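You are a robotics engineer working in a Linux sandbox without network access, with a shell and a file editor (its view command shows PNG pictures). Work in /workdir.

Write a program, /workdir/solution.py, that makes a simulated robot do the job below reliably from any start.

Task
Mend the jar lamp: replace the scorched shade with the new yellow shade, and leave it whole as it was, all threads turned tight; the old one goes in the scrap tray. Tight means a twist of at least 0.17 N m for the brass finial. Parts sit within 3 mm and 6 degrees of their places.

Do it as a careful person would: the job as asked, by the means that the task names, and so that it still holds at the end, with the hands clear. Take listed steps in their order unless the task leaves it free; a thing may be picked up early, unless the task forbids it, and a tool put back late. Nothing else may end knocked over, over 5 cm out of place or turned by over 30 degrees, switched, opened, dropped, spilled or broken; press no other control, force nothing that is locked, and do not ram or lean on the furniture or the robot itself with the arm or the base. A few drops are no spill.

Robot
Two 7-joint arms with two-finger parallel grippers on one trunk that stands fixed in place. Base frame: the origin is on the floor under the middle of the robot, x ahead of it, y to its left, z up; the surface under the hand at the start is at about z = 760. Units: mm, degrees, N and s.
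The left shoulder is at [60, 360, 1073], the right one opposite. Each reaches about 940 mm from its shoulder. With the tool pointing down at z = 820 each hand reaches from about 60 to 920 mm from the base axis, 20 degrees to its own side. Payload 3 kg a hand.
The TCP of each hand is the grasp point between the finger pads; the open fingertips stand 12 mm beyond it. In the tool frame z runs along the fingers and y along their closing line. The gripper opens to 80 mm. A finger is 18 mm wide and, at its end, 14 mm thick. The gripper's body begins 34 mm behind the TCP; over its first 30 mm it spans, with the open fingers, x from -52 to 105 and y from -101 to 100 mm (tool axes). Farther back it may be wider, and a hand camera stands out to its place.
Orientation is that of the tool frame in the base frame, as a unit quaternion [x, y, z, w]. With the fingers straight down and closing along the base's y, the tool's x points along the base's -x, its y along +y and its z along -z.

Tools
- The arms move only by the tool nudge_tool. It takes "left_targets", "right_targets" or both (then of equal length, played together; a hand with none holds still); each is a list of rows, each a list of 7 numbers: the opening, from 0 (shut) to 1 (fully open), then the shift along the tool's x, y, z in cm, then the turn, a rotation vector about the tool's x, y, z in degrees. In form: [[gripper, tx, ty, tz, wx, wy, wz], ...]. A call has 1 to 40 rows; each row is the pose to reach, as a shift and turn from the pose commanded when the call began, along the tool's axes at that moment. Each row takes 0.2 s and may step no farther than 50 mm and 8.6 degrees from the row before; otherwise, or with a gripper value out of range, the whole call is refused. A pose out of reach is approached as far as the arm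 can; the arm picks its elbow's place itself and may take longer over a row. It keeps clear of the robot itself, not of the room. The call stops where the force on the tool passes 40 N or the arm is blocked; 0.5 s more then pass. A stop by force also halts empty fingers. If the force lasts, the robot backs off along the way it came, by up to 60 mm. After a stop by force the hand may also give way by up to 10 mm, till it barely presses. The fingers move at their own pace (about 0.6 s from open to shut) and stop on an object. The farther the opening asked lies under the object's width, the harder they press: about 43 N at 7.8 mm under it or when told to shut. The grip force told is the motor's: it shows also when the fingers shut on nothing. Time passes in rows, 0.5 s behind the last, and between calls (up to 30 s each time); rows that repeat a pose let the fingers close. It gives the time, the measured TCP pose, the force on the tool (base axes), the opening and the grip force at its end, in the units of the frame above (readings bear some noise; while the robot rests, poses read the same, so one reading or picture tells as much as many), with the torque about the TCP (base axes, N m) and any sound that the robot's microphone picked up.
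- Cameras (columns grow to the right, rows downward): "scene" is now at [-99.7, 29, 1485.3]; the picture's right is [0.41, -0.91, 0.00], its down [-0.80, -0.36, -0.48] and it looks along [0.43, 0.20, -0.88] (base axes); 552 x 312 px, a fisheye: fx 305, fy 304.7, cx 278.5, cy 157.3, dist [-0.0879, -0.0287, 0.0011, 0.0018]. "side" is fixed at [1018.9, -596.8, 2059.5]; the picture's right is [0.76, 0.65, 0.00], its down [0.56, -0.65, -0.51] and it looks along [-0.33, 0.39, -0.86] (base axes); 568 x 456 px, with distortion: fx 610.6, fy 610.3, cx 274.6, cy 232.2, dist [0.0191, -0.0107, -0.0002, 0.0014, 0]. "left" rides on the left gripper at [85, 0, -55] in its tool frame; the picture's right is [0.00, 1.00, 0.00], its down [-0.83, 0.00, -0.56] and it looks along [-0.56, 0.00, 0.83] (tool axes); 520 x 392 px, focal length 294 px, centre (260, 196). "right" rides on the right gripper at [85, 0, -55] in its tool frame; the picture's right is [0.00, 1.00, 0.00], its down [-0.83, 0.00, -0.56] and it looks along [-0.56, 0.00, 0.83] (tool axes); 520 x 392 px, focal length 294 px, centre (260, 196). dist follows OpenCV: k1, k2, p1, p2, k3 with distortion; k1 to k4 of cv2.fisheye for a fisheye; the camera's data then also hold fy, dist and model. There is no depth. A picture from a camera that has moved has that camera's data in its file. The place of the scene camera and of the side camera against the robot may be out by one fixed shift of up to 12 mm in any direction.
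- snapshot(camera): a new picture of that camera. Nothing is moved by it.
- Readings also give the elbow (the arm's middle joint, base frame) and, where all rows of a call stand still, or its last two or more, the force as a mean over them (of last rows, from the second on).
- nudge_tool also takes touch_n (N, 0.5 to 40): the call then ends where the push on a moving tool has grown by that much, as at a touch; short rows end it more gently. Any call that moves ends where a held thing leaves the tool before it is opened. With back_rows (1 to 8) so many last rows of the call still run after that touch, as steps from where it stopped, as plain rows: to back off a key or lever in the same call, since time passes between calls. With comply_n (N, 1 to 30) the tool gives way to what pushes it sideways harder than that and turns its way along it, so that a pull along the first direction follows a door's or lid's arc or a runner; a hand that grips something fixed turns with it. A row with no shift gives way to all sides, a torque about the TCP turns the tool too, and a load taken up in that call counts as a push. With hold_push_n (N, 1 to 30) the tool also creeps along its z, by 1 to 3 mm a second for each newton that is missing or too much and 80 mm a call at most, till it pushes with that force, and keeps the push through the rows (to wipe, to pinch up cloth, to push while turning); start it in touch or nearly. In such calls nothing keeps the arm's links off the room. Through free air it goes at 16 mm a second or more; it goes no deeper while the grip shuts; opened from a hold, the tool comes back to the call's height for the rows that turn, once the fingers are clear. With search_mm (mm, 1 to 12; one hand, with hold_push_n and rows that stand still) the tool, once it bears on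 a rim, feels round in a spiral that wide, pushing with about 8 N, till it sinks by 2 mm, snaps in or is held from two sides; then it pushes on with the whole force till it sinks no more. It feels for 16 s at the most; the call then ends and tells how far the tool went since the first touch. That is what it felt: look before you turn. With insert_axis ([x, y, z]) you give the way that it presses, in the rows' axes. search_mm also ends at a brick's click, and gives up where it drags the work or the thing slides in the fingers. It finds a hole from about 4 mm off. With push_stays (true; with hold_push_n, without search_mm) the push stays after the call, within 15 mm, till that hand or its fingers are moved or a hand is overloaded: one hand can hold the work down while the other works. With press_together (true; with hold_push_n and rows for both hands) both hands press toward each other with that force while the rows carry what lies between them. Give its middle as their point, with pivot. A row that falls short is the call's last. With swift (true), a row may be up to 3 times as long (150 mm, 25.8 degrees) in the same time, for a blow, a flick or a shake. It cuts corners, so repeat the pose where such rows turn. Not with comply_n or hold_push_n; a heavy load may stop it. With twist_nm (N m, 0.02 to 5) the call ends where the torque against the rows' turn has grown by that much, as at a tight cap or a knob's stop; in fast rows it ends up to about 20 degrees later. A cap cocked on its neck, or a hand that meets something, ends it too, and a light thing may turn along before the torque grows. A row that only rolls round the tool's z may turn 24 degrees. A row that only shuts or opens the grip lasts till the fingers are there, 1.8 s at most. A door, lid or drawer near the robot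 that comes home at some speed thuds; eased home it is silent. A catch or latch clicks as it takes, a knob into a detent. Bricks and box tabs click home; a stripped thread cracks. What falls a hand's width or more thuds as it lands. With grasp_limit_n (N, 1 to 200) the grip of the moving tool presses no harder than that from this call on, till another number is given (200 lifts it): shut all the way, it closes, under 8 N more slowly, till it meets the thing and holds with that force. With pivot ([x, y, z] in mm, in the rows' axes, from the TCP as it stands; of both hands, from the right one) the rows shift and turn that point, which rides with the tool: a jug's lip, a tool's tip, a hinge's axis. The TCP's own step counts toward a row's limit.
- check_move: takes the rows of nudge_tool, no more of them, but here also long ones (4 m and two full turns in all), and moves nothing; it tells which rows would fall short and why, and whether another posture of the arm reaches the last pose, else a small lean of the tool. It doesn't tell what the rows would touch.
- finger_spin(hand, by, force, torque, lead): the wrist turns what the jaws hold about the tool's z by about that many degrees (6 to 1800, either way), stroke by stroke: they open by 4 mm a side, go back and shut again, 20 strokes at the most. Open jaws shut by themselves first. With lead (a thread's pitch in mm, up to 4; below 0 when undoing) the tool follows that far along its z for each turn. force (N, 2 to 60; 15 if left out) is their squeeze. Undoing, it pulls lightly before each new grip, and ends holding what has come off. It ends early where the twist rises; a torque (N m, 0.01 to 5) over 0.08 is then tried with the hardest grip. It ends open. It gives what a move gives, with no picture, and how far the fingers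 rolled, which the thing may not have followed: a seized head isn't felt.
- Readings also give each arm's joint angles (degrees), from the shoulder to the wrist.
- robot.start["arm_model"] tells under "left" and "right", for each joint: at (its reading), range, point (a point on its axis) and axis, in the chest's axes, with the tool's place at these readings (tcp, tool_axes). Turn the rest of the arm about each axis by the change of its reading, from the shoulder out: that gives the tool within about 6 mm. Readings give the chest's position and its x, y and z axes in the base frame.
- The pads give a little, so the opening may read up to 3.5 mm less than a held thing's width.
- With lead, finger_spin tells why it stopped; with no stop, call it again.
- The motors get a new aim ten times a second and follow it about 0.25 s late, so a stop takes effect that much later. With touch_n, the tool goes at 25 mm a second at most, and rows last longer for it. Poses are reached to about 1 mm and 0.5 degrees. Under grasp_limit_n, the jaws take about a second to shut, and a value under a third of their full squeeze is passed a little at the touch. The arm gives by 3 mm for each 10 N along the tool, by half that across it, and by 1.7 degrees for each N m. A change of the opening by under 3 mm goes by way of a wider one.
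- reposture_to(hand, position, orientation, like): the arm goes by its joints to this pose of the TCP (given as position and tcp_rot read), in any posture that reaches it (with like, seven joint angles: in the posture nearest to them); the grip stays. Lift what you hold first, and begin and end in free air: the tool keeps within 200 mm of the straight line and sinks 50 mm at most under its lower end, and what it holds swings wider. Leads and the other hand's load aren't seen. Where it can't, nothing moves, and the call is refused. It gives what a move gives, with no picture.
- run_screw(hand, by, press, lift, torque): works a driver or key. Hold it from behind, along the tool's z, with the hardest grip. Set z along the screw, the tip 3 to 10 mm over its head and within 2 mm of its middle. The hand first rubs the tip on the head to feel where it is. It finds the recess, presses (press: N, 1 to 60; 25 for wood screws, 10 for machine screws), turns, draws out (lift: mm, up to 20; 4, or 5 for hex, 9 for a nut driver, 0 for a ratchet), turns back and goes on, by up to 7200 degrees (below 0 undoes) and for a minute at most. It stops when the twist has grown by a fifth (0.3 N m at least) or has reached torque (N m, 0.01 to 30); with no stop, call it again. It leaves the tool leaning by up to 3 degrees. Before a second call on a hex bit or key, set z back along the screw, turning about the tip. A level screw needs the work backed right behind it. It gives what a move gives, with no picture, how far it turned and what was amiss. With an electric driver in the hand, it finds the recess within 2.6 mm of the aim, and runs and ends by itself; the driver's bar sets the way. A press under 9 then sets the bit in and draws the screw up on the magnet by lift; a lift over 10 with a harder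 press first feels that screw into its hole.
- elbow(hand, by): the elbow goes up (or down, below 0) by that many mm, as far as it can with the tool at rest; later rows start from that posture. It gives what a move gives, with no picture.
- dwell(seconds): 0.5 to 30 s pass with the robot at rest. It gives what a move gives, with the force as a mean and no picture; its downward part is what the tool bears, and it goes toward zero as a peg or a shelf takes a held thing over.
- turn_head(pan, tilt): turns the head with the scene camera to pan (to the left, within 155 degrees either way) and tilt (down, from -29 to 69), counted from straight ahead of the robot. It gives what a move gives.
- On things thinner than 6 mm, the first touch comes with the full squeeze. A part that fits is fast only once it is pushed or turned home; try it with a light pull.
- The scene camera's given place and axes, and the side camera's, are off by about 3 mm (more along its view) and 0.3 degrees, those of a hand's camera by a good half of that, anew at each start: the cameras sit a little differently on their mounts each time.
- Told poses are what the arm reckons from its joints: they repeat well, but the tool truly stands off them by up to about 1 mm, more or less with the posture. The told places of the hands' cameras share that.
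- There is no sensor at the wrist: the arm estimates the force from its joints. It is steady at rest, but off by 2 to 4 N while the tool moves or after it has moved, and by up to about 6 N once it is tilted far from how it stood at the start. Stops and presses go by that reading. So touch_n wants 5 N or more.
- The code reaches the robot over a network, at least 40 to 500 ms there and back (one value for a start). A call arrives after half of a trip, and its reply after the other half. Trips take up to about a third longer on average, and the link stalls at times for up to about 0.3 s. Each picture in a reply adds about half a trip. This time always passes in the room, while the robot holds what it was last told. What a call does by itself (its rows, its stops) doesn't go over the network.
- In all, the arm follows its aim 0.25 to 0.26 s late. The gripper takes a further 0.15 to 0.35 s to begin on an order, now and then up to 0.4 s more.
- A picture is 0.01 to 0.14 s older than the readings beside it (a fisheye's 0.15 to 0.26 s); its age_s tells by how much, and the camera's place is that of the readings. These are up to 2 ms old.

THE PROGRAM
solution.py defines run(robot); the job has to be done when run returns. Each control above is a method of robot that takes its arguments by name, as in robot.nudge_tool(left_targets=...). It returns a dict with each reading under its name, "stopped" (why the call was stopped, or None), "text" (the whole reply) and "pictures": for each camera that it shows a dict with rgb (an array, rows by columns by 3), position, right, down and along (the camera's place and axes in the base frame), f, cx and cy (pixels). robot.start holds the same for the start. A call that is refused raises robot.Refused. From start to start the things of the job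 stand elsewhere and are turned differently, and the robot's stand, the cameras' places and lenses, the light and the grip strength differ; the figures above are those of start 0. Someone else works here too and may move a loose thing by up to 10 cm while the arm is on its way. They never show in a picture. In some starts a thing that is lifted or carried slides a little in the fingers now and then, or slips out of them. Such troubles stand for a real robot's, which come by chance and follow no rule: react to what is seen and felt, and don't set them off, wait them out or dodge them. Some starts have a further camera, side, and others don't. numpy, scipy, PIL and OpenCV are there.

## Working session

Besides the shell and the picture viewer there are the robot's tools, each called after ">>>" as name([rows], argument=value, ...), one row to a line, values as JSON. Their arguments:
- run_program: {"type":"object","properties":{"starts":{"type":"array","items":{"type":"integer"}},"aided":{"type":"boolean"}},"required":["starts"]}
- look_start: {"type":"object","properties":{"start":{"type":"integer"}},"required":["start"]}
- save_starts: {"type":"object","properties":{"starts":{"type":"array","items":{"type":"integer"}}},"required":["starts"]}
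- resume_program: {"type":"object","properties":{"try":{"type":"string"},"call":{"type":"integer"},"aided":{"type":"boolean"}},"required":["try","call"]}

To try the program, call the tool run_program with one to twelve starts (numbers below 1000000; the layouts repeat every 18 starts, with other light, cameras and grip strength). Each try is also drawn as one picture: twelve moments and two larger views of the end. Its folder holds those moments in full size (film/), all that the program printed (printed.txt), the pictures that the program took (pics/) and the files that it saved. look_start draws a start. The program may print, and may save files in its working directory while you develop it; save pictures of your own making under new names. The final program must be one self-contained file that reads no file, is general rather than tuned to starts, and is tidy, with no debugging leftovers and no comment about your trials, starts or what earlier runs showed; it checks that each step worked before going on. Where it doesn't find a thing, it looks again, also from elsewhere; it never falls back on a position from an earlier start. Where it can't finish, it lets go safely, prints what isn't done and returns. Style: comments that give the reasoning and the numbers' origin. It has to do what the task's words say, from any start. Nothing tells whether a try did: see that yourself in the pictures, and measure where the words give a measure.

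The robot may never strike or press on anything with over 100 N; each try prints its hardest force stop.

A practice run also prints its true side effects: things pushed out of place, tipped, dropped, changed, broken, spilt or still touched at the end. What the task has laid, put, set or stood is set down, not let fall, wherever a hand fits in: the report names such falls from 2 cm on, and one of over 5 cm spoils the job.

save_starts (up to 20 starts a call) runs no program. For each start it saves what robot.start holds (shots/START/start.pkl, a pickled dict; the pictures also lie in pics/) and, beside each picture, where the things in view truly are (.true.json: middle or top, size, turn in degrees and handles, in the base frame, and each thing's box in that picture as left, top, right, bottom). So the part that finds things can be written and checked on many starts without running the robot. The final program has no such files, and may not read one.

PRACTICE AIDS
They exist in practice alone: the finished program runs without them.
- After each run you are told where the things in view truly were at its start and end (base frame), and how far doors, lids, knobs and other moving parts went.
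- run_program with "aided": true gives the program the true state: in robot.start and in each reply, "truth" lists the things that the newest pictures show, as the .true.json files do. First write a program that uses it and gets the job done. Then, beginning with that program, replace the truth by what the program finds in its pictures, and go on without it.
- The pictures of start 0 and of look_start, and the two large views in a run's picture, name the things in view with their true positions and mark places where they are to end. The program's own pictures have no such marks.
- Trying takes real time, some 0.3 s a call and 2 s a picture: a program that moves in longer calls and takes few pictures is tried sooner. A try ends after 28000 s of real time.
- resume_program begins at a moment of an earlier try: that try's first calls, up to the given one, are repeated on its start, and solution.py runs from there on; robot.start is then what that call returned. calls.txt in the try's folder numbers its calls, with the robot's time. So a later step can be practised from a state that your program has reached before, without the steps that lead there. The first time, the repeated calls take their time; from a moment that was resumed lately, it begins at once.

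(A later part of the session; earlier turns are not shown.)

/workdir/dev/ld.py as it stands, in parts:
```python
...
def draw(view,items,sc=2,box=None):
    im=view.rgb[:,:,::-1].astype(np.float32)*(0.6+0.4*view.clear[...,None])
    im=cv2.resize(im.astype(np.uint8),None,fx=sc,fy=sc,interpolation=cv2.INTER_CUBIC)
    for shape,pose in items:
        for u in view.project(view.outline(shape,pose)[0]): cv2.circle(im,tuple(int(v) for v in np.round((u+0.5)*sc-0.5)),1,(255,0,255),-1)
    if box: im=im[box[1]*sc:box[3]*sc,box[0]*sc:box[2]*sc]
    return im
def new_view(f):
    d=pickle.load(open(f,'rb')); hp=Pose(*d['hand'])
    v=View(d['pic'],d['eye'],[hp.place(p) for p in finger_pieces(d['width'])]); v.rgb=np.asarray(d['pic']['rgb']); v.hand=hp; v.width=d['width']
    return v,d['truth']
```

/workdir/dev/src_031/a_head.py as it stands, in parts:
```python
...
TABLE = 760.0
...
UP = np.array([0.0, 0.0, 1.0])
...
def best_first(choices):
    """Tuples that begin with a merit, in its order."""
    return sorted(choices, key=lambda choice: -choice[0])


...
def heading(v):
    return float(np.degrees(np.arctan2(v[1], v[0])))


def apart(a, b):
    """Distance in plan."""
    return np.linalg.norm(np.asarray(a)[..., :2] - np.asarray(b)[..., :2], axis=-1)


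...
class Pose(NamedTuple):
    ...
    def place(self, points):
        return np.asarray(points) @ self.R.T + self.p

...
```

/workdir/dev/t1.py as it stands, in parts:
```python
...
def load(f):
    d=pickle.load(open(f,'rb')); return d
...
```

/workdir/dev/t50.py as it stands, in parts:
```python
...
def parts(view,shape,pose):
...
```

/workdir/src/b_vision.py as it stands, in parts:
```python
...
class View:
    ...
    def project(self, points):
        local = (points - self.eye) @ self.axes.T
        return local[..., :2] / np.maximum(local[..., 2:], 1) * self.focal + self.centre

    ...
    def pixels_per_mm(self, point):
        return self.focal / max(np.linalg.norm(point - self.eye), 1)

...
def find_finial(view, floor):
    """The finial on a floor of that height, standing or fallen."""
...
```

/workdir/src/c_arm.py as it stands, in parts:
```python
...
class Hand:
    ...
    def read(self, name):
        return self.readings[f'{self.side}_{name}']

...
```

```bash
cd /workdir && cat src/z_debug.py && python3 - <<'E'
import pickle,glob
for n in (38,39,41,42,43,48,49,51,52,64):
    d=pickle.load(open(f'runs/034_start426/view_{n:03d}.pkl','rb'))
    t=d['truth']
    print(n, None if not t else t.get('brass finial'))
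E
ls runs/034_start426 | head -20; sed -n 1,5p runs/034_start426/calls.txt; grep -n "" runs/034_start426/log.txt | sed -n '/ 350.6\]/,/ 460/p' | cut -c1-200 | head -120
```

```text
# ======== development hook (not part of the final program)
import pickle as _pk, traceback as _tb, sys as _sys, time as _time
_LOG = open('log.txt', 'w'); _T = {}; _ST = {'n': 0, 't': 0}
def _log(*a):
    _LOG.write(f"[{_ST['t']:6.1f}] " + ' '.join(str(x) for x in a) + '\n'); _LOG.flush()
def _r(v, n=1): return '(' + ','.join(f'{x:.{n}f}' for x in v) + ')'
def _ps(p): return f'{_r(p.p)} yaw {p.yaw:.1f} tilt {p.tilt:.1f}'
def _truth(rep):
    t = rep.get('truth')
    if t:
        _ST['seen'] = [th['name'] for th in (t['things'] if isinstance(t, dict) else t)]
        for th in (t['things'] if isinstance(t, dict) else t):
            if 'centre' in th and 'peg' not in th['name']:
                key = (th['centre'], th.get('yaw'), th.get('tilt'))
                if _T.get(th['name'], {}).get('key') != key:
                    _log('      TRUTH', th['name'], key)
                _T[th['name']] = dict(th, key=key)
class _Robot:
    def __init__(s, r): s._r = r; s.start = r.start; s.Refused = r.Refused; s.calls = 0
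    def __getattr__(s, name):
        f = getattr(s._r, name)
        def g(**kw):
            rep = f(**kw); s.calls += 1
            _ST['t'] = rep.get('time', _ST['t'])
            if name == 'nudge_tool':
                h = 'left' if 'left_targets' in kw else 'right'; _ST['h'] = h
                rows = kw[h + '_targets']; P = Pose(np.array(rep[h + '_position']), Rotation.from_quat(rep[h + '_tcp_rot']).as_matrix() @ FLIP)
                extra = [l for l in rep['text'].split('\n') if l and not l.startswith(('left', 'right', 'chest', 'head', 'time'))]
                _log(f'#{s.calls}', h[0], len(rows), 'rows', _r(rows[-1]), {k: (round(v, 2) if isinstance(v, float) else v) for k, v in kw.items() if 'targets' not in k} or '', '->', _ps(P), 'F', _r(rep[h + '_force']), 'Tz', rep[h + '_torque'][2], 'w', rep[h + '_gripper_width'], rep[h + '_grip_force'], 'j7', rep[h + '_joint angles'][6], extra or '')
            elif name == 'dwell' and kw['seconds'] > 0.6:
                h = _ST['h']; _log(f'#{s.calls} dwell F', _r(rep[h + '_force']), 'T', _r(rep[h + '_torque'], 2))
            elif name == 'snapshot':
                _log(f'#{s.calls} snapshot', kw['camera'], 'view', _ST['n'])
            _truth(rep)
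            return rep
        return g
_look = Hand.look
def _dlook(self):
    v = _look(self)
    _pk.dump({'eye': v.eye, 'hand': tuple(self.pose), 'width': self.width, 'side': self.side, 'truth': dict(_T), 'seen': _ST.get('seen'), 'tag': _ST.get('tag'), 'hands': {k: v for k, v in self.readings.items() if k.endswith(('position', 'tcp_rot', 'width'))}, 'pic': _ST['pic']}, open(f"view_{_ST['n']:03d}.pkl", 'wb'))
    _ST['n'] += 1
    return v
Hand.look = _dlook
_vinit = View.__init__
def _dinit(self, picture, eye, in_the_way): _ST['pic'] = picture; _vinit(self, picture, eye, in_the_way)
View.__init__ = _dinit
def _wrap_fn(name):
    f = globals()[name]
    def g(*a, **k):
        _ST['d'] = _ST.get('d', 0) + 1; t0 = _time.process_time()
        try: out = f(*a, **k)
        finally: _ST['d'] -= 1
        if _ST['d'] == 0:
            if isinstance(out, list): txt = ' | '.join(f'{e:.2f} {_ps(p)}' for e, p in sorted(out, key=lambda q: -q[0])[:3])
            elif isinstance(out, Pose): txt = _ps(out)
            elif isinstance(out, tuple): txt = f'{out[0]:.2f} {_ps(out[1])}'
            else: txt = out
            _log('   ', name, txt, f'({_time.process_time() - t0:.1f}s)')
        return out
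    globals()[name] = g
for _n in [n for n in list(globals()) if n.startswith(('find_', 'settle_')) or n in ('finial_gap', 'rim_yellowness')]: _wrap_fn(_n)
def _wrap_m(cls, name):
    f = getattr(cls, name)
    def g(self, *a, **k):
        _log('>>', name, *[getattr(x, 'side', getattr(x, 'name', '')) for x in a])
        try: out = f(self, *a, **k)
        except (Setback, GiveUp) as e:
            _log('!!', name, type(e).__name__, e); raise
        if name == 'correct_mount': _log('    mount', _r(self.mount - CAMERA_MOUNT, 2))
        if name == 'tare': _log('    idle', _r(self.idle, 2))
        if name == 'tighten': _log('    reached', out)
        if name == 'free_spots': _log('    spots', *[_r(o[:2], 0) for o in out])
        if name in ('see_held_shade', 'see_held_finial'): _log('    held', _ps(a[0].held))
        return out
    setattr(cls, name, g)
_wrap_m(Hand, 'correct_mount'); _wrap_m(Hand, 'tare')
for _n, _f in list(vars(Job).items()):
    if callable(_f) and not _n.startswith(('_', 'is_')) and _n not in ('park', 'travel', 'nearest_hand', 'overviews', 'standing_things', 'clearance', 'shape_at', 'shade_grips', 'shade_goal', 'head_grip', 'see_stud', 'lamp_push', 'twist', 'persist', 'look_down', 'plan_carry', 'finial_grips', 'finial_rests', 'best_in_reach', 'lookout', 'low_merit', 'finials_in'):
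        _wrap_m(Job, _n)
_run = run
def run(robot):
    r = _Robot(robot); _truth(robot.start)
    try: _run(r)
    except Exception: _log(_tb.format_exc()); raise
    finally: print('calls', r.calls, 'views', _ST['n'], 't', _ST['t'])
38 None
39 None
41 None
42 None
43 None
48 None
49 None
51 None
52 None
64 None
calls.txt
film
film.png
log.txt
pics
printed.txt
solution.py
view_000.pkl
view_001.pkl
view_002.pkl
view_003.pkl
view_004.pkl
view_005.pkl
view_006.pkl
view_007.pkl
view_008.pkl
view_009.pkl
view_010.pkl
view_011.pkl
view_012.pkl
1 1.4 s nudge_tool
2 3.9 s nudge_tool
3 5.5 s nudge_tool
4 6.6 s dwell
5 6.7 s snapshot
378:[ 350.6] #233 snapshot right view 38
379:[ 350.6]     find_finial 0.77 (790.4,-209.9,760.0) yaw 1.8 tilt 0.0 | 0.62 (792.6,-216.4,793.8) yaw -150.3 tilt 161.0 | 0.58 (791.2,-212.5,793.8) yaw -178.9 tilt 161.0 (4.0s)
380:[ 356.2] #234 r 1 rows (0.5,0.0,0.0,0.0,0.0,0.0,0.0)  -> (763.8,-201.1,958.7) yaw -18.4 tilt 0.5 F (-1.3,0.0,1.3) Tz 0.2 w 39.6 0.0 j7 37.3 
381:[ 357.4] #235 r 3 rows (0.5,0.0,-0.0,-5.6,0.0,0.0,0.0)  -> (763.5,-200.7,1014.0) yaw -18.4 tilt 0.3 F (-0.9,-1.1,1.2) Tz 0.1 w 39.6 0.1 j7 36.6 
382:[ 361.2] #236 r 16 rows (0.5,-2.8,-0.0,-0.1,0.3,-0.3,-114.8)  -> (790.7,-209.5,1015.6) yaw 96.6 tilt 0.4 F (-1.4,-1.9,0.0) Tz 0.22 w 39.6 0.1 j7 -73.9 
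383:[ 363.0] #237 r 5 rows (0.5,-0.1,0.1,19.5,-0.1,-0.3,0.2)  -> (789.8,-209.0,821.6) yaw 96.5 tilt 0.3 F (-0.2,-1.7,-0.2) Tz 0.22 w 39.6 0.0 j7 -71.2 
384:[ 364.1] #239 snapshot right view 39
385:[ 364.1]     settle_finial -0.93 (782.4,-213.8,760.0) yaw -0.1 tilt 0.0 (0.0s)
386:[ 364.1] !! pick_finial Setback the finial has been moved
387:[ 364.1] !! fetch_finial Setback the finial has been moved
388:[ 364.1] !! bring_finial Setback the finial has been moved
389:[ 364.1] !! fasten_finial Setback the finial has been moved
390:[ 364.1] >> recover
391:[ 364.1] >> put_down
392:[ 367.4] #240 r 13 rows (0.5,-0.1,-0.0,-19.3,0.0,0.0,0.0)  -> (790.4,-208.6,1015.1) yaw 96.3 tilt 0.3 F (0.5,-0.9,0.3) Tz 0.04 w 39.6 0.0 j7 -73.9 
393:[ 367.4] >> fasten_finial
394:[ 367.4] >> fit_new_shade
395:[ 367.4] >> inspect right yellow shade
396:[ 369.0] #241 r 5 rows (0.5,-16.3,-0.3,0.1,-0.1,0.2,-0.0)  -> (775.0,-46.5,1014.3) yaw 96.3 tilt 0.1 F (0.4,-1.6,1.0) Tz 0.16 w 39.6 0.0 j7 -64.4 
397:[ 369.9] #242 r 1 rows (0.5,-0.1,-0.0,1.9,-0.1,0.1,-0.0)  -> (775.7,-45.3,995.4) yaw 96.3 tilt 0.3 F (-0.9,-1.0,2.4) Tz 0.19 w 39.6 0.0 j7 -64.0 
398:[ 370.9] #244 snapshot right view 40
399:[ 370.9] >> spot_shade  yellow shade
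400:[ 370.9]     settle_shade 0.86 (775.2,-45.6,935.3) yaw -164.7 tilt 0.2 (0.1s)
401:[ 370.9]     find_finial_on_stud None (0.0s)
402:[ 370.9] >> bring_finial right
403:[ 370.9] >> fetch_finial right
404:[ 370.9] >> pick_finial
405:[ 370.9] >> inspect_finial
406:[ 370.9] >> look_for_finial 
407:[ 372.0] #245 r 1 rows (0.5,-0.0,-0.0,-2.0,0.0,0.0,0.0)  -> (775.3,-45.5,1014.3) yaw 96.3 tilt 0.3 F (-1.3,-0.9,-0.6) Tz 0.14 w 39.6 0.1 j7 -64.6 
408:[ 374.4] #246 r 8 rows (0.5,18.1,2.5,-0.1,0.0,0.3,54.7)  -> (769.5,-227.9,1017.4) yaw 41.7 tilt 0.3 F (-0.6,-0.9,-0.4) Tz 0.09 w 39.6 0.0 j7 -22.4 
409:[ 375.6] #247 r 2 rows (0.5,-0.1,-0.0,5.9,-0.1,-0.3,0.1)  -> (770.8,-228.8,958.7) yaw 41.8 tilt 0.2 F (-0.7,-2.2,0.6) Tz 0.06 w 39.6 0.0 j7 -21.9 
410:[ 376.6] #249 snapshot right view 41
411:[ 376.6]     find_finial 0.90 (733.9,-224.0,760.0) yaw -1.0 tilt 0.0 | 0.79 (737.8,-226.5,793.8) yaw -70.1 tilt 161.0 | 0.73 (736.0,-226.8,793.8) yaw -84.5 tilt 161.0 (3.8s)
412:[ 376.6] >> look_for_finial 
413:[ 381.8] #250 r 3 rows (0.5,0.0,0.0,-5.6,0.0,0.0,0.0)  -> (770.5,-227.9,1015.4) yaw 41.8 tilt 0.2 F (-1.3,-0.5,-0.3) Tz -0.01 w 39.6 0.1 j7 -22.9 
414:[ 383.8] #251 r 7 rows (0.5,4.4,4.7,0.1,0.1,-0.1,45.4)  -> (705.9,-222.8,1013.7) yaw -4.1 tilt 0.1 F (0.4,-1.4,1.3) Tz 0.2 w 39.6 0.0 j7 21.7 
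415:[ 384.8] #252 r 2 rows (0.5,-0.1,0.1,5.5,-0.0,-0.1,-0.5)  -> (707.3,-221.4,959.2) yaw -3.4 tilt 0.0 F (-1.7,-0.6,1.6) Tz 0.23 w 39.6 0.1 j7 22.8 
416:[ 385.9] #254 snapshot right view 42
417:[ 385.9]     find_finial 0.75 (727.4,-215.1,790.8) yaw 149.4 tilt 143.0 | 0.73 (730.1,-220.7,760.0) yaw 0.4 tilt 0.0 | 0.72 (732.6,-224.5,793.8) yaw -148.2 tilt 161.0 (3.6s)
418:[ 391.2] #256 r 1 rows (0.6,0.0,0.0,0.0,0.0,0.0,0.0)  -> (707.2,-221.6,959.0) yaw -3.4 tilt 0.0 F (-1.3,-1.1,1.7) Tz 0.25 w 49.6 0.0 j7 22.8 
419:[ 392.4] #257 r 3 rows (0.6,0.0,0.0,-5.6,0.0,0.0,0.0)  -> (706.6,-222.1,1015.2) yaw -3.4 tilt 0.2 F (-0.4,-1.6,0.0) Tz 0.0 w 49.6 0.1 j7 21.5 
420:[ 395.0] #258 r 10 rows (0.6,-2.5,1.1,0.0,6.0,-11.2,56.9)  -> (733.1,-213.1,1015.0) yaw -60.6 tilt 12.5 F (0.2,-0.7,1.8) Tz 0.18 w 49.6 0.1 j7 85.2 
421:[ 396.6] #259 r 5 rows (0.6,4.3,-0.0,19.3,-0.0,0.5,-0.0)  -> (732.4,-211.4,817.4) yaw -60.3 tilt 12.0 F (-1.2,-1.0,1.7) Tz 0.15 w 49.6 0.0 j7 92.3 
422:[ 397.8] #261 snapshot right view 43
423:[ 397.8]     settle_finial 0.29 (722.8,-211.6,790.8) yaw 140.9 tilt 143.0 (0.0s)
424:[ 397.8] !! pick_finial Setback the finial has been moved
425:[ 397.8] !! fetch_finial Setback the finial has been moved
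426:[ 397.8] !! bring_finial Setback the finial has been moved
427:[ 397.8] !! fasten_finial Setback the finial has been moved
428:[ 397.8] >> recover
429:[ 397.8] >> put_down
430:[ 401.3] #262 r 14 rows (0.6,-4.1,-0.0,-19.3,-0.0,0.0,0.0)  -> (732.3,-212.9,1015.2) yaw -60.3 tilt 12.0 F (-0.7,-2.5,0.2) Tz 0.13 w 49.6 0.0 j7 84.6 
431:[ 401.3] >> fasten_finial
432:[ 401.3] >> fit_new_shade
433:[ 401.3] >> inspect right yellow shade
434:[ 403.1] #263 r 5 rows (0.6,12.1,12.0,-2.6,-0.1,12.0,-0.0)  -> (775.4,-45.4,1014.8) yaw -60.3 tilt 0.4 F (-0.3,-2.3,0.4) Tz 0.07 w 49.6 0.1 j7 87.4 
435:[ 404.0] #264 r 1 rows (0.6,-0.0,-0.0,2.0,0.4,-0.1,0.1)  -> (775.4,-45.5,996.1) yaw -60.3 tilt 0.2 F (-0.1,0.0,0.8) Tz 0.14 w 49.6 0.0 j7 87.4 
436:[ 405.1] #266 snapshot right view 44
437:[ 405.1] >> spot_shade  yellow shade
438:[ 405.1]     settle_shade 0.79 (774.9,-45.5,935.4) yaw -164.3 tilt 0.4 (0.1s)
439:[ 405.1]     find_finial_on_stud None (0.0s)
440:[ 405.1] >> bring_finial right
441:[ 405.1] >> fetch_finial right
442:[ 405.1] >> pick_finial
443:[ 405.1] >> inspect_finial
444:[ 405.1] >> look_for_finial 
445:[ 406.1] #267 r 1 rows (0.6,0.0,-0.0,-1.8,0.0,0.0,0.0)  -> (774.6,-45.6,1013.4) yaw -60.3 tilt 0.3 F (0.3,-1.2,-0.2) Tz 0.16 w 49.6 0.1 j7 87.2 
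446:[ 407.6] #268 r 4 rows (0.6,-9.7,-12.4,-0.1,-0.2,-0.1,2.5)  -> (714.0,-190.4,1015.6) yaw -63.0 tilt 0.4 F (-1.7,-0.7,0.1) Tz 0.1 w 49.6 0.0 j7 81.8 
447:[ 408.6] #269 r 2 rows (0.6,-0.1,0.0,5.7,0.3,0.2,-0.3)  -> (715.6,-190.5,959.2) yaw -62.5 tilt 0.2 F (-0.7,0.1,1.6) Tz 0.19 w 49.6 0.1 j7 81.9 
448:[ 409.7] #271 snapshot right view 45
449:[ 409.7]     find_finial 0.73 (736.5,-217.6,793.8) yaw 95.3 tilt 161.0 | 0.73 (731.4,-220.4,793.8) yaw 145.3 tilt 161.0 | 0.71 (732.8,-216.4,760.0) yaw 0.1 tilt 0.0 (4.8s)
450:[ 415.9] #272 r 1 rows (0.5,0.0,0.0,0.0,0.0,0.0,0.0)  -> (715.5,-190.6,959.1) yaw -62.5 tilt 0.5 F (-0.8,0.2,1.2) Tz 0.25 w 39.6 0.0 j7 81.6 
451:[ 417.1] #273 r 3 rows (0.5,0.0,-0.0,-5.6,0.0,0.0,0.0)  -> (715.3,-191.0,1014.3) yaw -62.5 tilt 0.5 F (0.6,-0.9,0.0) Tz 0.16 w 39.6 0.1 j7 80.8 
452:[ 418.7] #274 r 4 rows (0.5,-4.1,0.3,-0.1,-0.3,-0.3,22.1)  -> (737.7,-225.6,1016.0) yaw -85.1 tilt 0.2 F (-0.8,-1.3,-0.3) Tz 0.1 w 39.6 0.0 j7 99.2 
453:[ 420.5] #275 r 6 rows (0.5,-0.0,-0.1,20.4,0.2,0.0,-0.4)  -> (737.5,-226.2,811.2) yaw -84.5 tilt 0.1 F (-0.1,-2.0,1.8) Tz 0.23 w 39.6 0.0 j7 100.6 
454:[ 421.6] #277 snapshot right view 46
455:[ 421.6]     settle_finial 0.40 (735.2,-222.0,793.8) yaw 99.3 tilt 161.0 (0.0s)
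456:[ 422.6] #278 r 1 rows (0.5,-0.4,-0.1,0.5,0.1,0.1,0.2)  -> (736.5,-230.0,806.1) yaw -84.5 tilt 0.1 F (-0.6,-1.8,2.4) Tz 0.15 w 39.6 0.1 j7 100.4 
457:[ 424.6] #279 r 7 rows (0.5,-0.0,-0.0,3.0,0.1,0.1,0.2) {'touch_n': 6.0} -> (736.2,-230.1,776.1) yaw -84.5 tilt 0.1 F (-0.2,-0.6,2.0) Tz 0.17 w 39.6 0.0 j7 100.5 
458:[ 425.8] #280 r 1 rows (0.0,0.0,0.0,0.0,0.0,0.0,0.0)  -> (736.2,-229.9,776.1) yaw -85.1 tilt 0.2 F (-0.1,-0.2,1.5) Tz 0.14 w 23.8 36.0 j7 100.9 
459:[ 427.2] #281 r 4 rows (0.0,-0.0,0.0,-3.6,0.0,0.0,0.0)  -> (736.0,-230.0,811.8) yaw -85.1 tilt 0.2 F (-0.6,-1.5,0.7) Tz 0.08 w 23.8 36.4 j7 101.4 
460:[ 427.2] >> put_finial_down right
461:[ 427.2] >> free_spots finial  
462:[ 427.2]     spots (765,-210) (770,-565) (710,-195) (760,-620) (650,-180) (635,105) (730,-525) (615,-135)
463:[ 430.2] #282 r 7 rows (0.0,-0.0,-0.0,-16.7,0.0,0.0,0.0)  -> (736.6,-230.2,979.0) yaw -85.1 tilt 0.1 F (0.6,-1.3,-1.5) Tz 0.11 w 23.8 36.1 j7 99.2 
464:[ 434.6] #283 r 19 rows (0.0,1.8,3.0,-0.0,-0.1,-0.1,-142.1)  -> (765.4,-210.3,978.8) yaw 57.0 tilt 0.4 F (-1.1,-2.3,0.9) Tz 0.25 w 23.8 36.0 j7 -33.2 
465:[ 435.4] #284 r 1 rows (0.0,-0.0,0.0,1.4,0.4,-0.0,-0.0)  -> (764.6,-209.4,965.2) yaw 57.1 tilt 0.3 F (-0.9,0.3,1.0) Tz 0.16 w 23.8 35.9 j7 -32.6 
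466:[ 435.4] >> see_held_finial right
467:[ 436.5] #286 snapshot right view 47
468:[ 436.5]     find_finial_in_hand (760.7,-215.8,981.8) yaw -118.8 tilt 177.3 (0.3s)
469:[ 436.5]     held (-7.6,-0.1,16.7) yaw -175.9 tilt 177.1
470:[ 439.0] #287 r 7 rows (0.0,-0.4,0.4,1.6,-0.2,-0.3,-44.9)  -> (763.5,-203.7,949.1) yaw 101.8 tilt 0.2 F (-1.2,-0.6,0.1) Tz 0.22 w 23.8 35.7 j7 -74.2 
471:[ 441.1] #288 r 7 rows (0.0,0.0,0.0,15.0,-0.2,0.1,-0.2)  -> (763.0,-203.6,798.2) yaw 102.3 tilt 0.2 F (0.2,-1.4,0.3) Tz 0.13 w 23.8 36.4 j7 -71.6 
472:[ 444.0] #289 r 10 rows (0.0,0.0,-0.0,2.7,-0.2,0.1,0.3) {'touch_n': 6.0} -> (764.5,-204.0,774.8) yaw 102.3 tilt 0.2 F (-1.1,-0.9,1.5) Tz 0.14 w 23.8 35.8 j7 -71.6 ["stopped in row 10 (right hand):
473:[ 445.2] #290 r 2 rows (0.0,-0.1,0.1,0.4,0.2,-0.1,0.3) {'touch_n': 6.0} -> (764.0,-203.9,774.8) yaw 101.9 tilt 0.2 F (-1.5,0.0,1.9) Tz 0.09 w 23.8 36.1 j7 -71.1 ["stopped in row 2 (right hand): th
474:[ 445.2] >> release right 
475:[ 446.4] #291 r 1 rows (0.5,0.0,0.0,0.0,0.0,0.0,0.0)  -> (764.0,-203.9,774.8) yaw 101.9 tilt 0.2 F (-1.4,-0.2,0.9) Tz 0.1 w 39.8 0.1 j7 -71.1 
476:[ 447.8] #292 r 4 rows (0.5,0.0,0.0,-4.5,-0.0,0.0,-0.0)  -> (763.8,-203.7,819.8) yaw 101.9 tilt 0.2 F (0.1,-1.4,0.6) Tz 0.12 w 39.8 0.0 j7 -71.7 
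477:[ 447.8] >> pick_finial
478:[ 447.8] >> inspect_finial
479:[ 447.8] >> look_for_finial 
480:[ 450.0] #293 r 8 rows (0.5,0.0,0.1,-19.5,0.0,0.0,0.0)  -> (763.3,-204.1,1015.1) yaw 101.9 tilt 0.2 F (-0.6,-1.8,0.1) Tz 0.11 w 39.8 0.1 j7 -76.4 
481:[ 452.0] #294 r 7 rows (0.5,2.7,-2.0,0.0,0.2,-0.1,-45.0)  -> (788.8,-226.1,1015.1) yaw 147.1 tilt 0.3 F (-1.3,-0.1,1.7) Tz 0.08 w 39.8 0.1 j7 -122.0 
482:[ 453.2] #295 r 2 rows (0.5,-0.0,0.0,5.6,-0.3,-0.0,0.2)  -> (788.9,-226.3,958.9) yaw 147.0 tilt 0.3 F (0.5,0.0,1.5) Tz 0.24 w 39.8 0.1 j7 -120.8 
483:[ 454.3] #297 snapshot right view 48
484:[ 454.3]     find_finial 0.70 (770.1,-214.4,760.0) yaw 0.2 tilt 0.0 | 0.70 (770.5,-219.8,790.8) yaw -56.7 tilt 143.0 | 0.66 (770.3,-211.1,793.8) yaw -8.7 tilt 161.0 (4.0s)
485:[ 460.5] #298 r 5 rows (0.5,-2.2,0.1,13.8,-0.3,0.0,36.8)  -> (769.7,-215.2,820.6) yaw 109.8 tilt 0.3 F (-0.3,-1.6,1.9) Tz 0.19 w 39.8 0.0 j7 -80.6 
```

```bash
cd /workdir && cat > dev/t60.py <<'E'
exec(open('/workdir/dev/t50.py').read().split("if __name__")[0])
run=sys.argv[1]; ims=[]
for n in sys.argv[2:]:
    v,t=new_view(f'/workdir/runs/{run}/view_{int(n):03d}.pkl')
    F=best_first(find_finial(v,TABLE)); c=F[0][1].place(20*UP)
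    best={}
    for e,p in F:
        if apart(p.place(20*UP),c)<30: best.setdefault(round(p.tilt),(e,p))
    u=v.project(c).round().astype(int); h=60 if v.pixels_per_mm(c)>1.8 else 30
    b=[min(max(u[0]-h,0),520-2*h),min(max(u[1]-h,0),392-2*h)]; b+=[b[0]+2*h,b[1]+2*h]; sc=120//h
    row=[draw(v,[],sc,b)]
    print(n)
    for k in sorted(best):
        e,p=best[k]; sh=cap_outline if p.tilt<45 else finial_outline
        print('   ',round(e,2),p.place(20*UP).round(),round(p.tilt),round(heading(p.R[:,2])),{k:round(float(x),2) for k,x in parts(v,sh,p).items()})
        row.append(draw(v,[(sh,p)],sc,b))
    while len(row)<5: row.append(row[0]*0)
    ims.append(np.vstack(row))
cv2.imwrite('/workdir/v/m.png',np.hstack(ims))
E
python3 dev/t60.py 034_start426 39 42 43 46 48 49 52
```

```text
39
    0.45 [ 741. -229.  780.] 0 37 {'score': 0.57, 'shine': 0.69, 'brass': 0.66, 'red': 0.36, 'sees': 1.0, 'obr': 0.17, 'plain': 0.98}
    0.44 [ 730. -217.  772.] 90 -40 {'score': 0.44, 'shine': 0.77, 'brass': 0.73, 'red': 0.37, 'sees': 1.0, 'obr': 0.03, 'plain': 1.0}
    0.42 [ 730. -217.  775.] 143 122 {'score': 0.47, 'shine': 0.76, 'brass': 0.71, 'red': 0.36, 'sees': 1.0, 'obr': 0.16, 'plain': 1.0}
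    0.51 [ 729. -215.  775.] 161 128 {'score': 0.51, 'shine': 0.84, 'brass': 0.76, 'red': 0.35, 'sees': 1.0, 'obr': 0.07, 'plain': 1.0}
42
    0.73 [ 730. -221.  780.] 0 -136 {'score': 0.73, 'shine': 0.76, 'brass': 0.76, 'red': 0.39, 'sees': 1.0, 'obr': 0.05, 'plain': 1.0}
    0.61 [ 741. -221.  772.] 90 -159 {'score': 0.62, 'shine': 0.75, 'brass': 0.74, 'red': 0.35, 'sees': 1.0, 'obr': 0.0, 'plain': 1.0}
    0.75 [ 738. -221.  775.] 143 -31 {'score': 0.75, 'shine': 0.84, 'brass': 0.83, 'red': 0.41, 'sees': 1.0, 'obr': 0.1, 'plain': 1.0}
    0.72 [ 738. -221.  775.] 161 32 {'score': 0.75, 'shine': 0.85, 'brass': 0.83, 'red': 0.38, 'sees': 1.0, 'obr': 0.13, 'plain': 0.99}
43
    0.38 [ 729. -210.  780.] 0 147 {'score': 0.42, 'shine': 0.92, 'brass': 0.92, 'red': 0.38, 'sees': 1.0, 'obr': 0.13, 'plain': 0.78}
    0.57 [ 736. -223.  772.] 90 123 {'score': 0.57, 'shine': 0.75, 'brass': 0.75, 'red': 0.39, 'sees': 1.0, 'obr': 0.07, 'plain': 0.79}
    0.6 [ 734. -221.  775.] 143 121 {'score': 0.6, 'shine': 0.8, 'brass': 0.72, 'red': 0.39, 'sees': 1.0, 'obr': 0.12, 'plain': 0.77}
    0.62 [ 734. -220.  775.] 161 122 {'score': 0.62, 'shine': 0.8, 'brass': 0.72, 'red': 0.38, 'sees': 1.0, 'obr': 0.06, 'plain': 0.74}
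46
    0.34 [ 734. -213.  780.] 0 -105 {'score': 0.44, 'shine': 0.64, 'brass': 0.56, 'red': 0.45, 'sees': 1.0, 'obr': 0.09, 'plain': 0.9}
    0.35 [ 735. -222.  772.] 90 101 {'score': 0.53, 'shine': 0.57, 'brass': 0.52, 'red': 0.46, 'sees': 1.0, 'obr': 0.0, 'plain': 0.94}
    0.31 [ 734. -221.  775.] 143 119 {'score': 0.5, 'shine': 0.56, 'brass': 0.48, 'red': 0.46, 'sees': 1.0, 'obr': 0.03, 'plain': 0.97}
    0.39 [ 734. -230.  775.] 161 -91 {'score': 0.49, 'shine': 0.66, 'brass': 0.36, 'red': 0.48, 'sees': 1.0, 'obr': 0.03, 'plain': 0.96}
48
    0.7 [ 770. -214.  780.] 0 -40 {'score': 0.7, 'shine': 0.92, 'brass': 0.89, 'red': 0.38, 'sees': 1.0, 'obr': 0.01, 'plain': 1.0}
    0.52 [ 762. -208.  772.] 90 -58 {'score': 0.52, 'shine': 0.77, 'brass': 0.75, 'red': 0.35, 'sees': 1.0, 'obr': 0.0, 'plain': 1.0}
    0.7 [ 764. -210.  775.] 143 123 {'score': 0.7, 'shine': 0.82, 'brass': 0.77, 'red': 0.38, 'sees': 1.0, 'obr': 0.1, 'plain': 0.98}
    0.66 [ 764. -210.  775.] 161 171 {'score': 0.73, 'shine': 0.89, 'brass': 0.87, 'red': 0.36, 'sees': 1.0, 'obr': 0.17, 'plain': 1.0}
49
    0.16 [ 768. -221.  780.] 0 92 {'score': 0.31, 'shine': 0.79, 'brass': 0.79, 'red': 0.39, 'sees': 1.0, 'obr': 0.25, 'plain': 0.97}
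    0.42 [ 764. -209.  772.] 90 -61 {'score': 0.48, 'shine': 0.7, 'brass': 0.67, 'red': 0.4, 'sees': 1.0, 'obr': 0.06, 'plain': 1.0}
    0.35 [ 762. -204.  775.] 143 -77 {'score': 0.35, 'shine': 0.8, 'brass': 0.78, 'red': 0.38, 'sees': 1.0, 'obr': 0.05, 'plain': 1.0}
    0.43 [ 765. -211.  775.] 161 -77 {'score': 0.43, 'shine': 0.82, 'brass': 0.79, 'red': 0.39, 'sees': 1.0, 'obr': 0.0, 'plain': 1.0}
52
    0.11 [ 768. -222.  780.] 0 -117 {'score': 0.25, 'shine': 0.77, 'brass': 0.76, 'red': 0.39, 'sees': 1.0, 'obr': 0.25, 'plain': 0.98}
    0.43 [ 764. -209.  772.] 90 -62 {'score': 0.45, 'shine': 0.73, 'brass': 0.67, 'red': 0.4, 'sees': 1.0, 'obr': 0.06, 'plain': 1.0}
    0.47 [ 766. -213.  775.] 143 -73 {'score': 0.48, 'shine': 0.74, 'brass': 0.69, 'red': 0.4, 'sees': 1.0, 'obr': 0.02, 'plain': 1.0}
    0.49 [ 766. -214.  775.] 161 -76 {'score': 0.52, 'shine': 0.72, 'brass': 0.66, 'red': 0.4, 'sees': 1.0, 'obr': 0.02, 'plain': 1.0}
```

View /workdir/v/m.png

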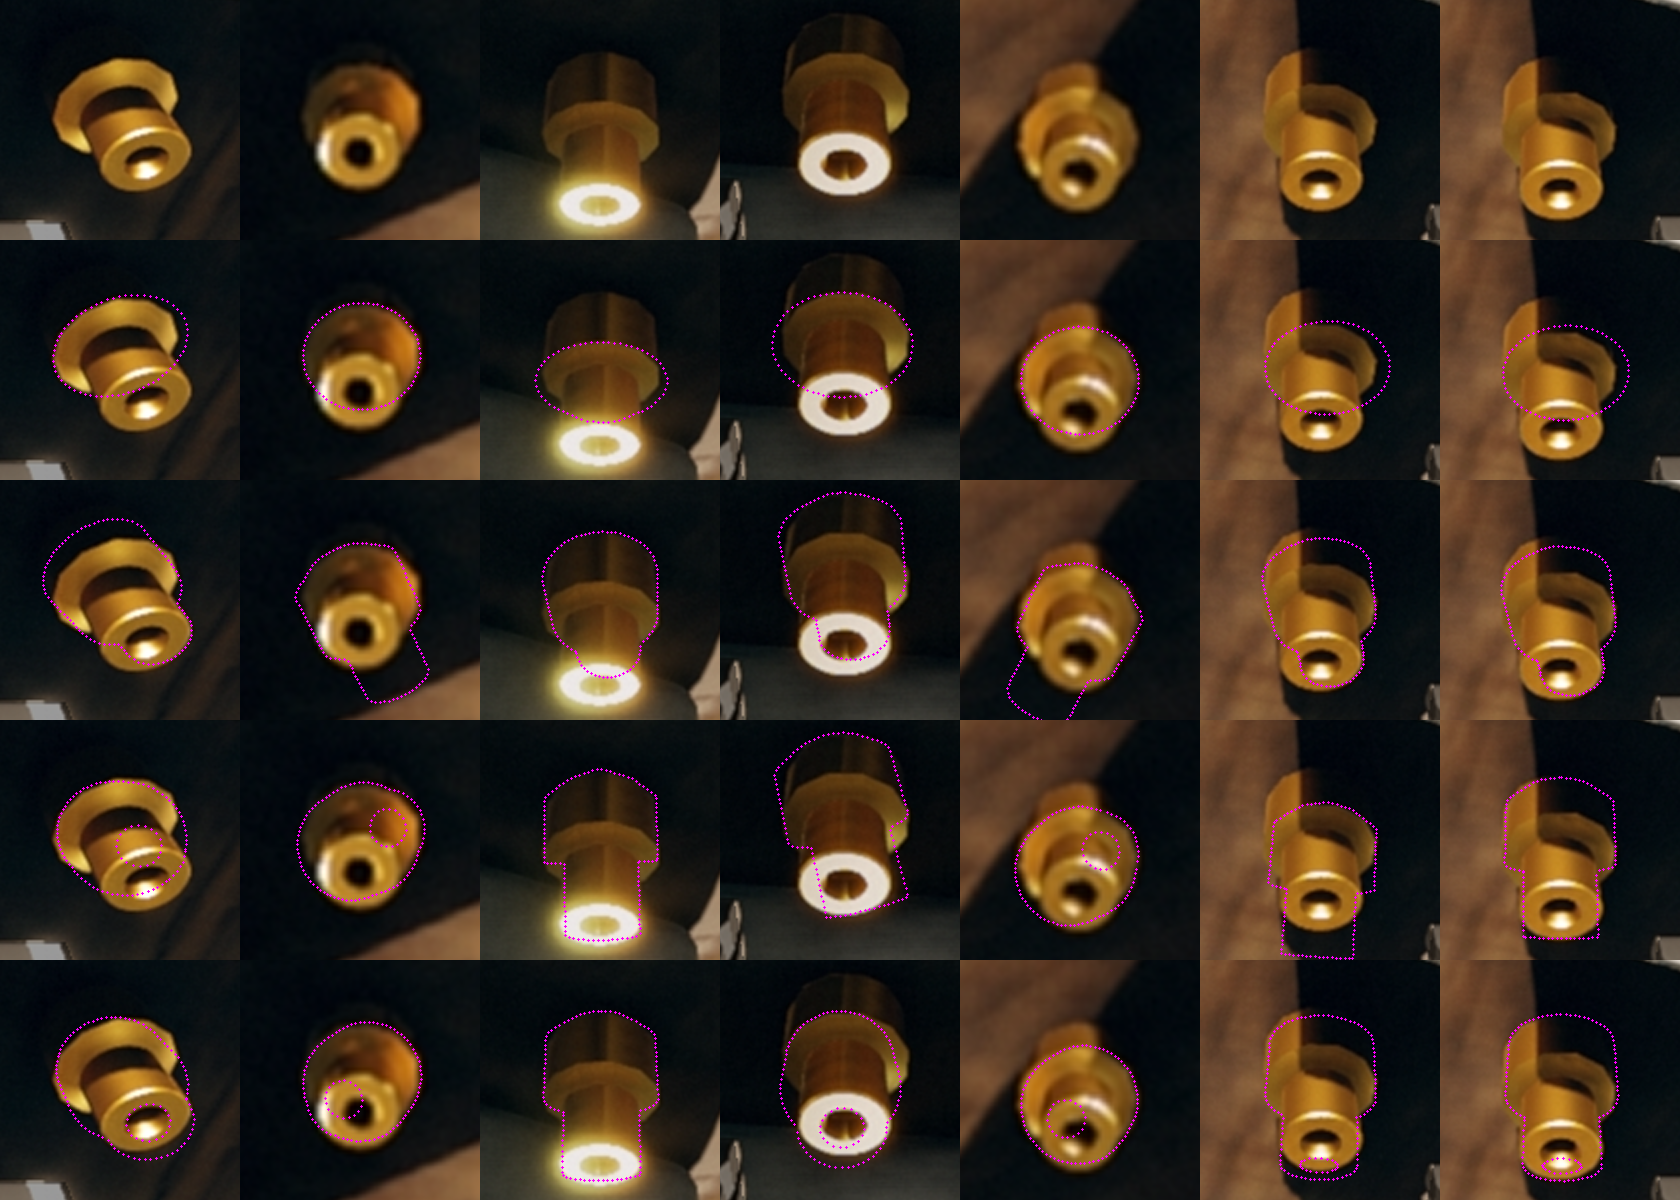

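```bash
cd /workdir && cp -r src dev/src_034 && cat dev/ed.py && cat dev/t51.py 2>/dev/null | head -40; ls runs | wc -l; ls runs | cut -c1-3 | uniq -c | tr '\n' ' '
```

```text
def sub(path, pairs):
    s=open(path).read()
    for a,b in pairs:
        assert s.count(a)==1,(path,a,s.count(a))
        s=s.replace(a,b)
    open(path,'w').write(s)
def between(path,a,b,new):
    s=open(path).read(); i=s.index(a); j=s.index(b,i) if b else len(s); open(path,'w').write(s[:i]+new+s[j:])
A,V,H,J=('/workdir/src/'+n for n in ('a_head.py','b_vision.py','c_arm.py','d_job.py'))
exec(open('/workdir/dev/ld.py').read())
import re
from multiprocessing import Pool
def cases(first):
    for d in sorted(glob.glob('/workdir/runs/0*')):
        if int(os.path.basename(d)[:3])<first or not os.path.exists(d+'/log.txt'): continue
        L=open(d+'/log.txt').read()
        if 'TRUTH' not in L: continue
        for n in re.findall(r'view (\d+)\n(?:.*TRUTH.*\n)*.*find_finial [-\d]',L): yield f'{d}/view_{int(n):03d}.pkl'
def parts(view,shape,pose):
    points = view.outline(shape, pose)[0]
    middle = points.mean(0)
    inside = np.vstack([middle + scale * (points - middle) for scale in (0.35, 0.7)])
    brass = view.mean(view.brass, inside)
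    redness = view.mean(view.red * view.brass, inside) / max(brass, 0.01)
    outside = middle + (1.3 + 0.17 / view.pixels_per_mm(middle)) * (points - middle)
    plain = (view.red > 0.14) | ((view.dark | view.grey) & (view.light < 5.3))
    return dict(score=view.score(shape,pose),shine=view.mean(view.shine, inside),brass=brass,red=redness,sees=view.sees(points).mean(),obr=view.mean(view.brass, outside),obr2=view.mean(view.brass*(view.red>0.1), outside),obr3=view.mean(view.brass*(view.red>0.14), outside),plain=view.mean(plain, outside),ppm=view.pixels_per_mm(middle))
def one(f):
    try: v,t=new_view(f)
    except Exception as e: return None
    T=t.get('brass finial')
    if not T: return None
    c=np.array(T['centre'],float)
    hubs=[np.array(t[k]['centre'],float)+[0,0,36] for k in t if 'shade' in k]
    out=[]
    for e,p in best_first(find_finial(v,TABLE)):
        if e<0.1: break
        sh=cap_outline if p.tilt<45 else finial_outline
        mid=p.place(17.7*UP)
        hub=min([apart(v.project(h),v.project(p.place(FINIAL_MIDDLE*UP))) for h in hubs],default=999)
        out.append(dict(parts(v,sh,p),e=e,p=p.p,axis=p.R[:,2],tilt=p.tilt,d=float(apart(mid,c)),hub=float(hub),px=v.project(mid)))
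    return f,dict(T),bool(v.sees(c[None])[0]),out
if __name__=='__main__':
    C=list(cases(int(sys.argv[1]))); print(len(C),flush=True)
    R=[r for r in Pool(2).map(one,C,chunksize=4) if r]
    pickle.dump(R,open('/workdir/dev/t51.pkl','wb')); print(len(R))
172
      1 002       1 003       1 004       1 005       1 006       1 007       1 008       1 009       1 010       1 011       1 012       1 013       1 014       8 015       1 016       2 017       1 018       6 019      12 020       1 021       1 022       9 023      10 024      10 025      12 026       8 027      12 028      10 029       8 030      12 031      12 032      12 033      12 034 
```

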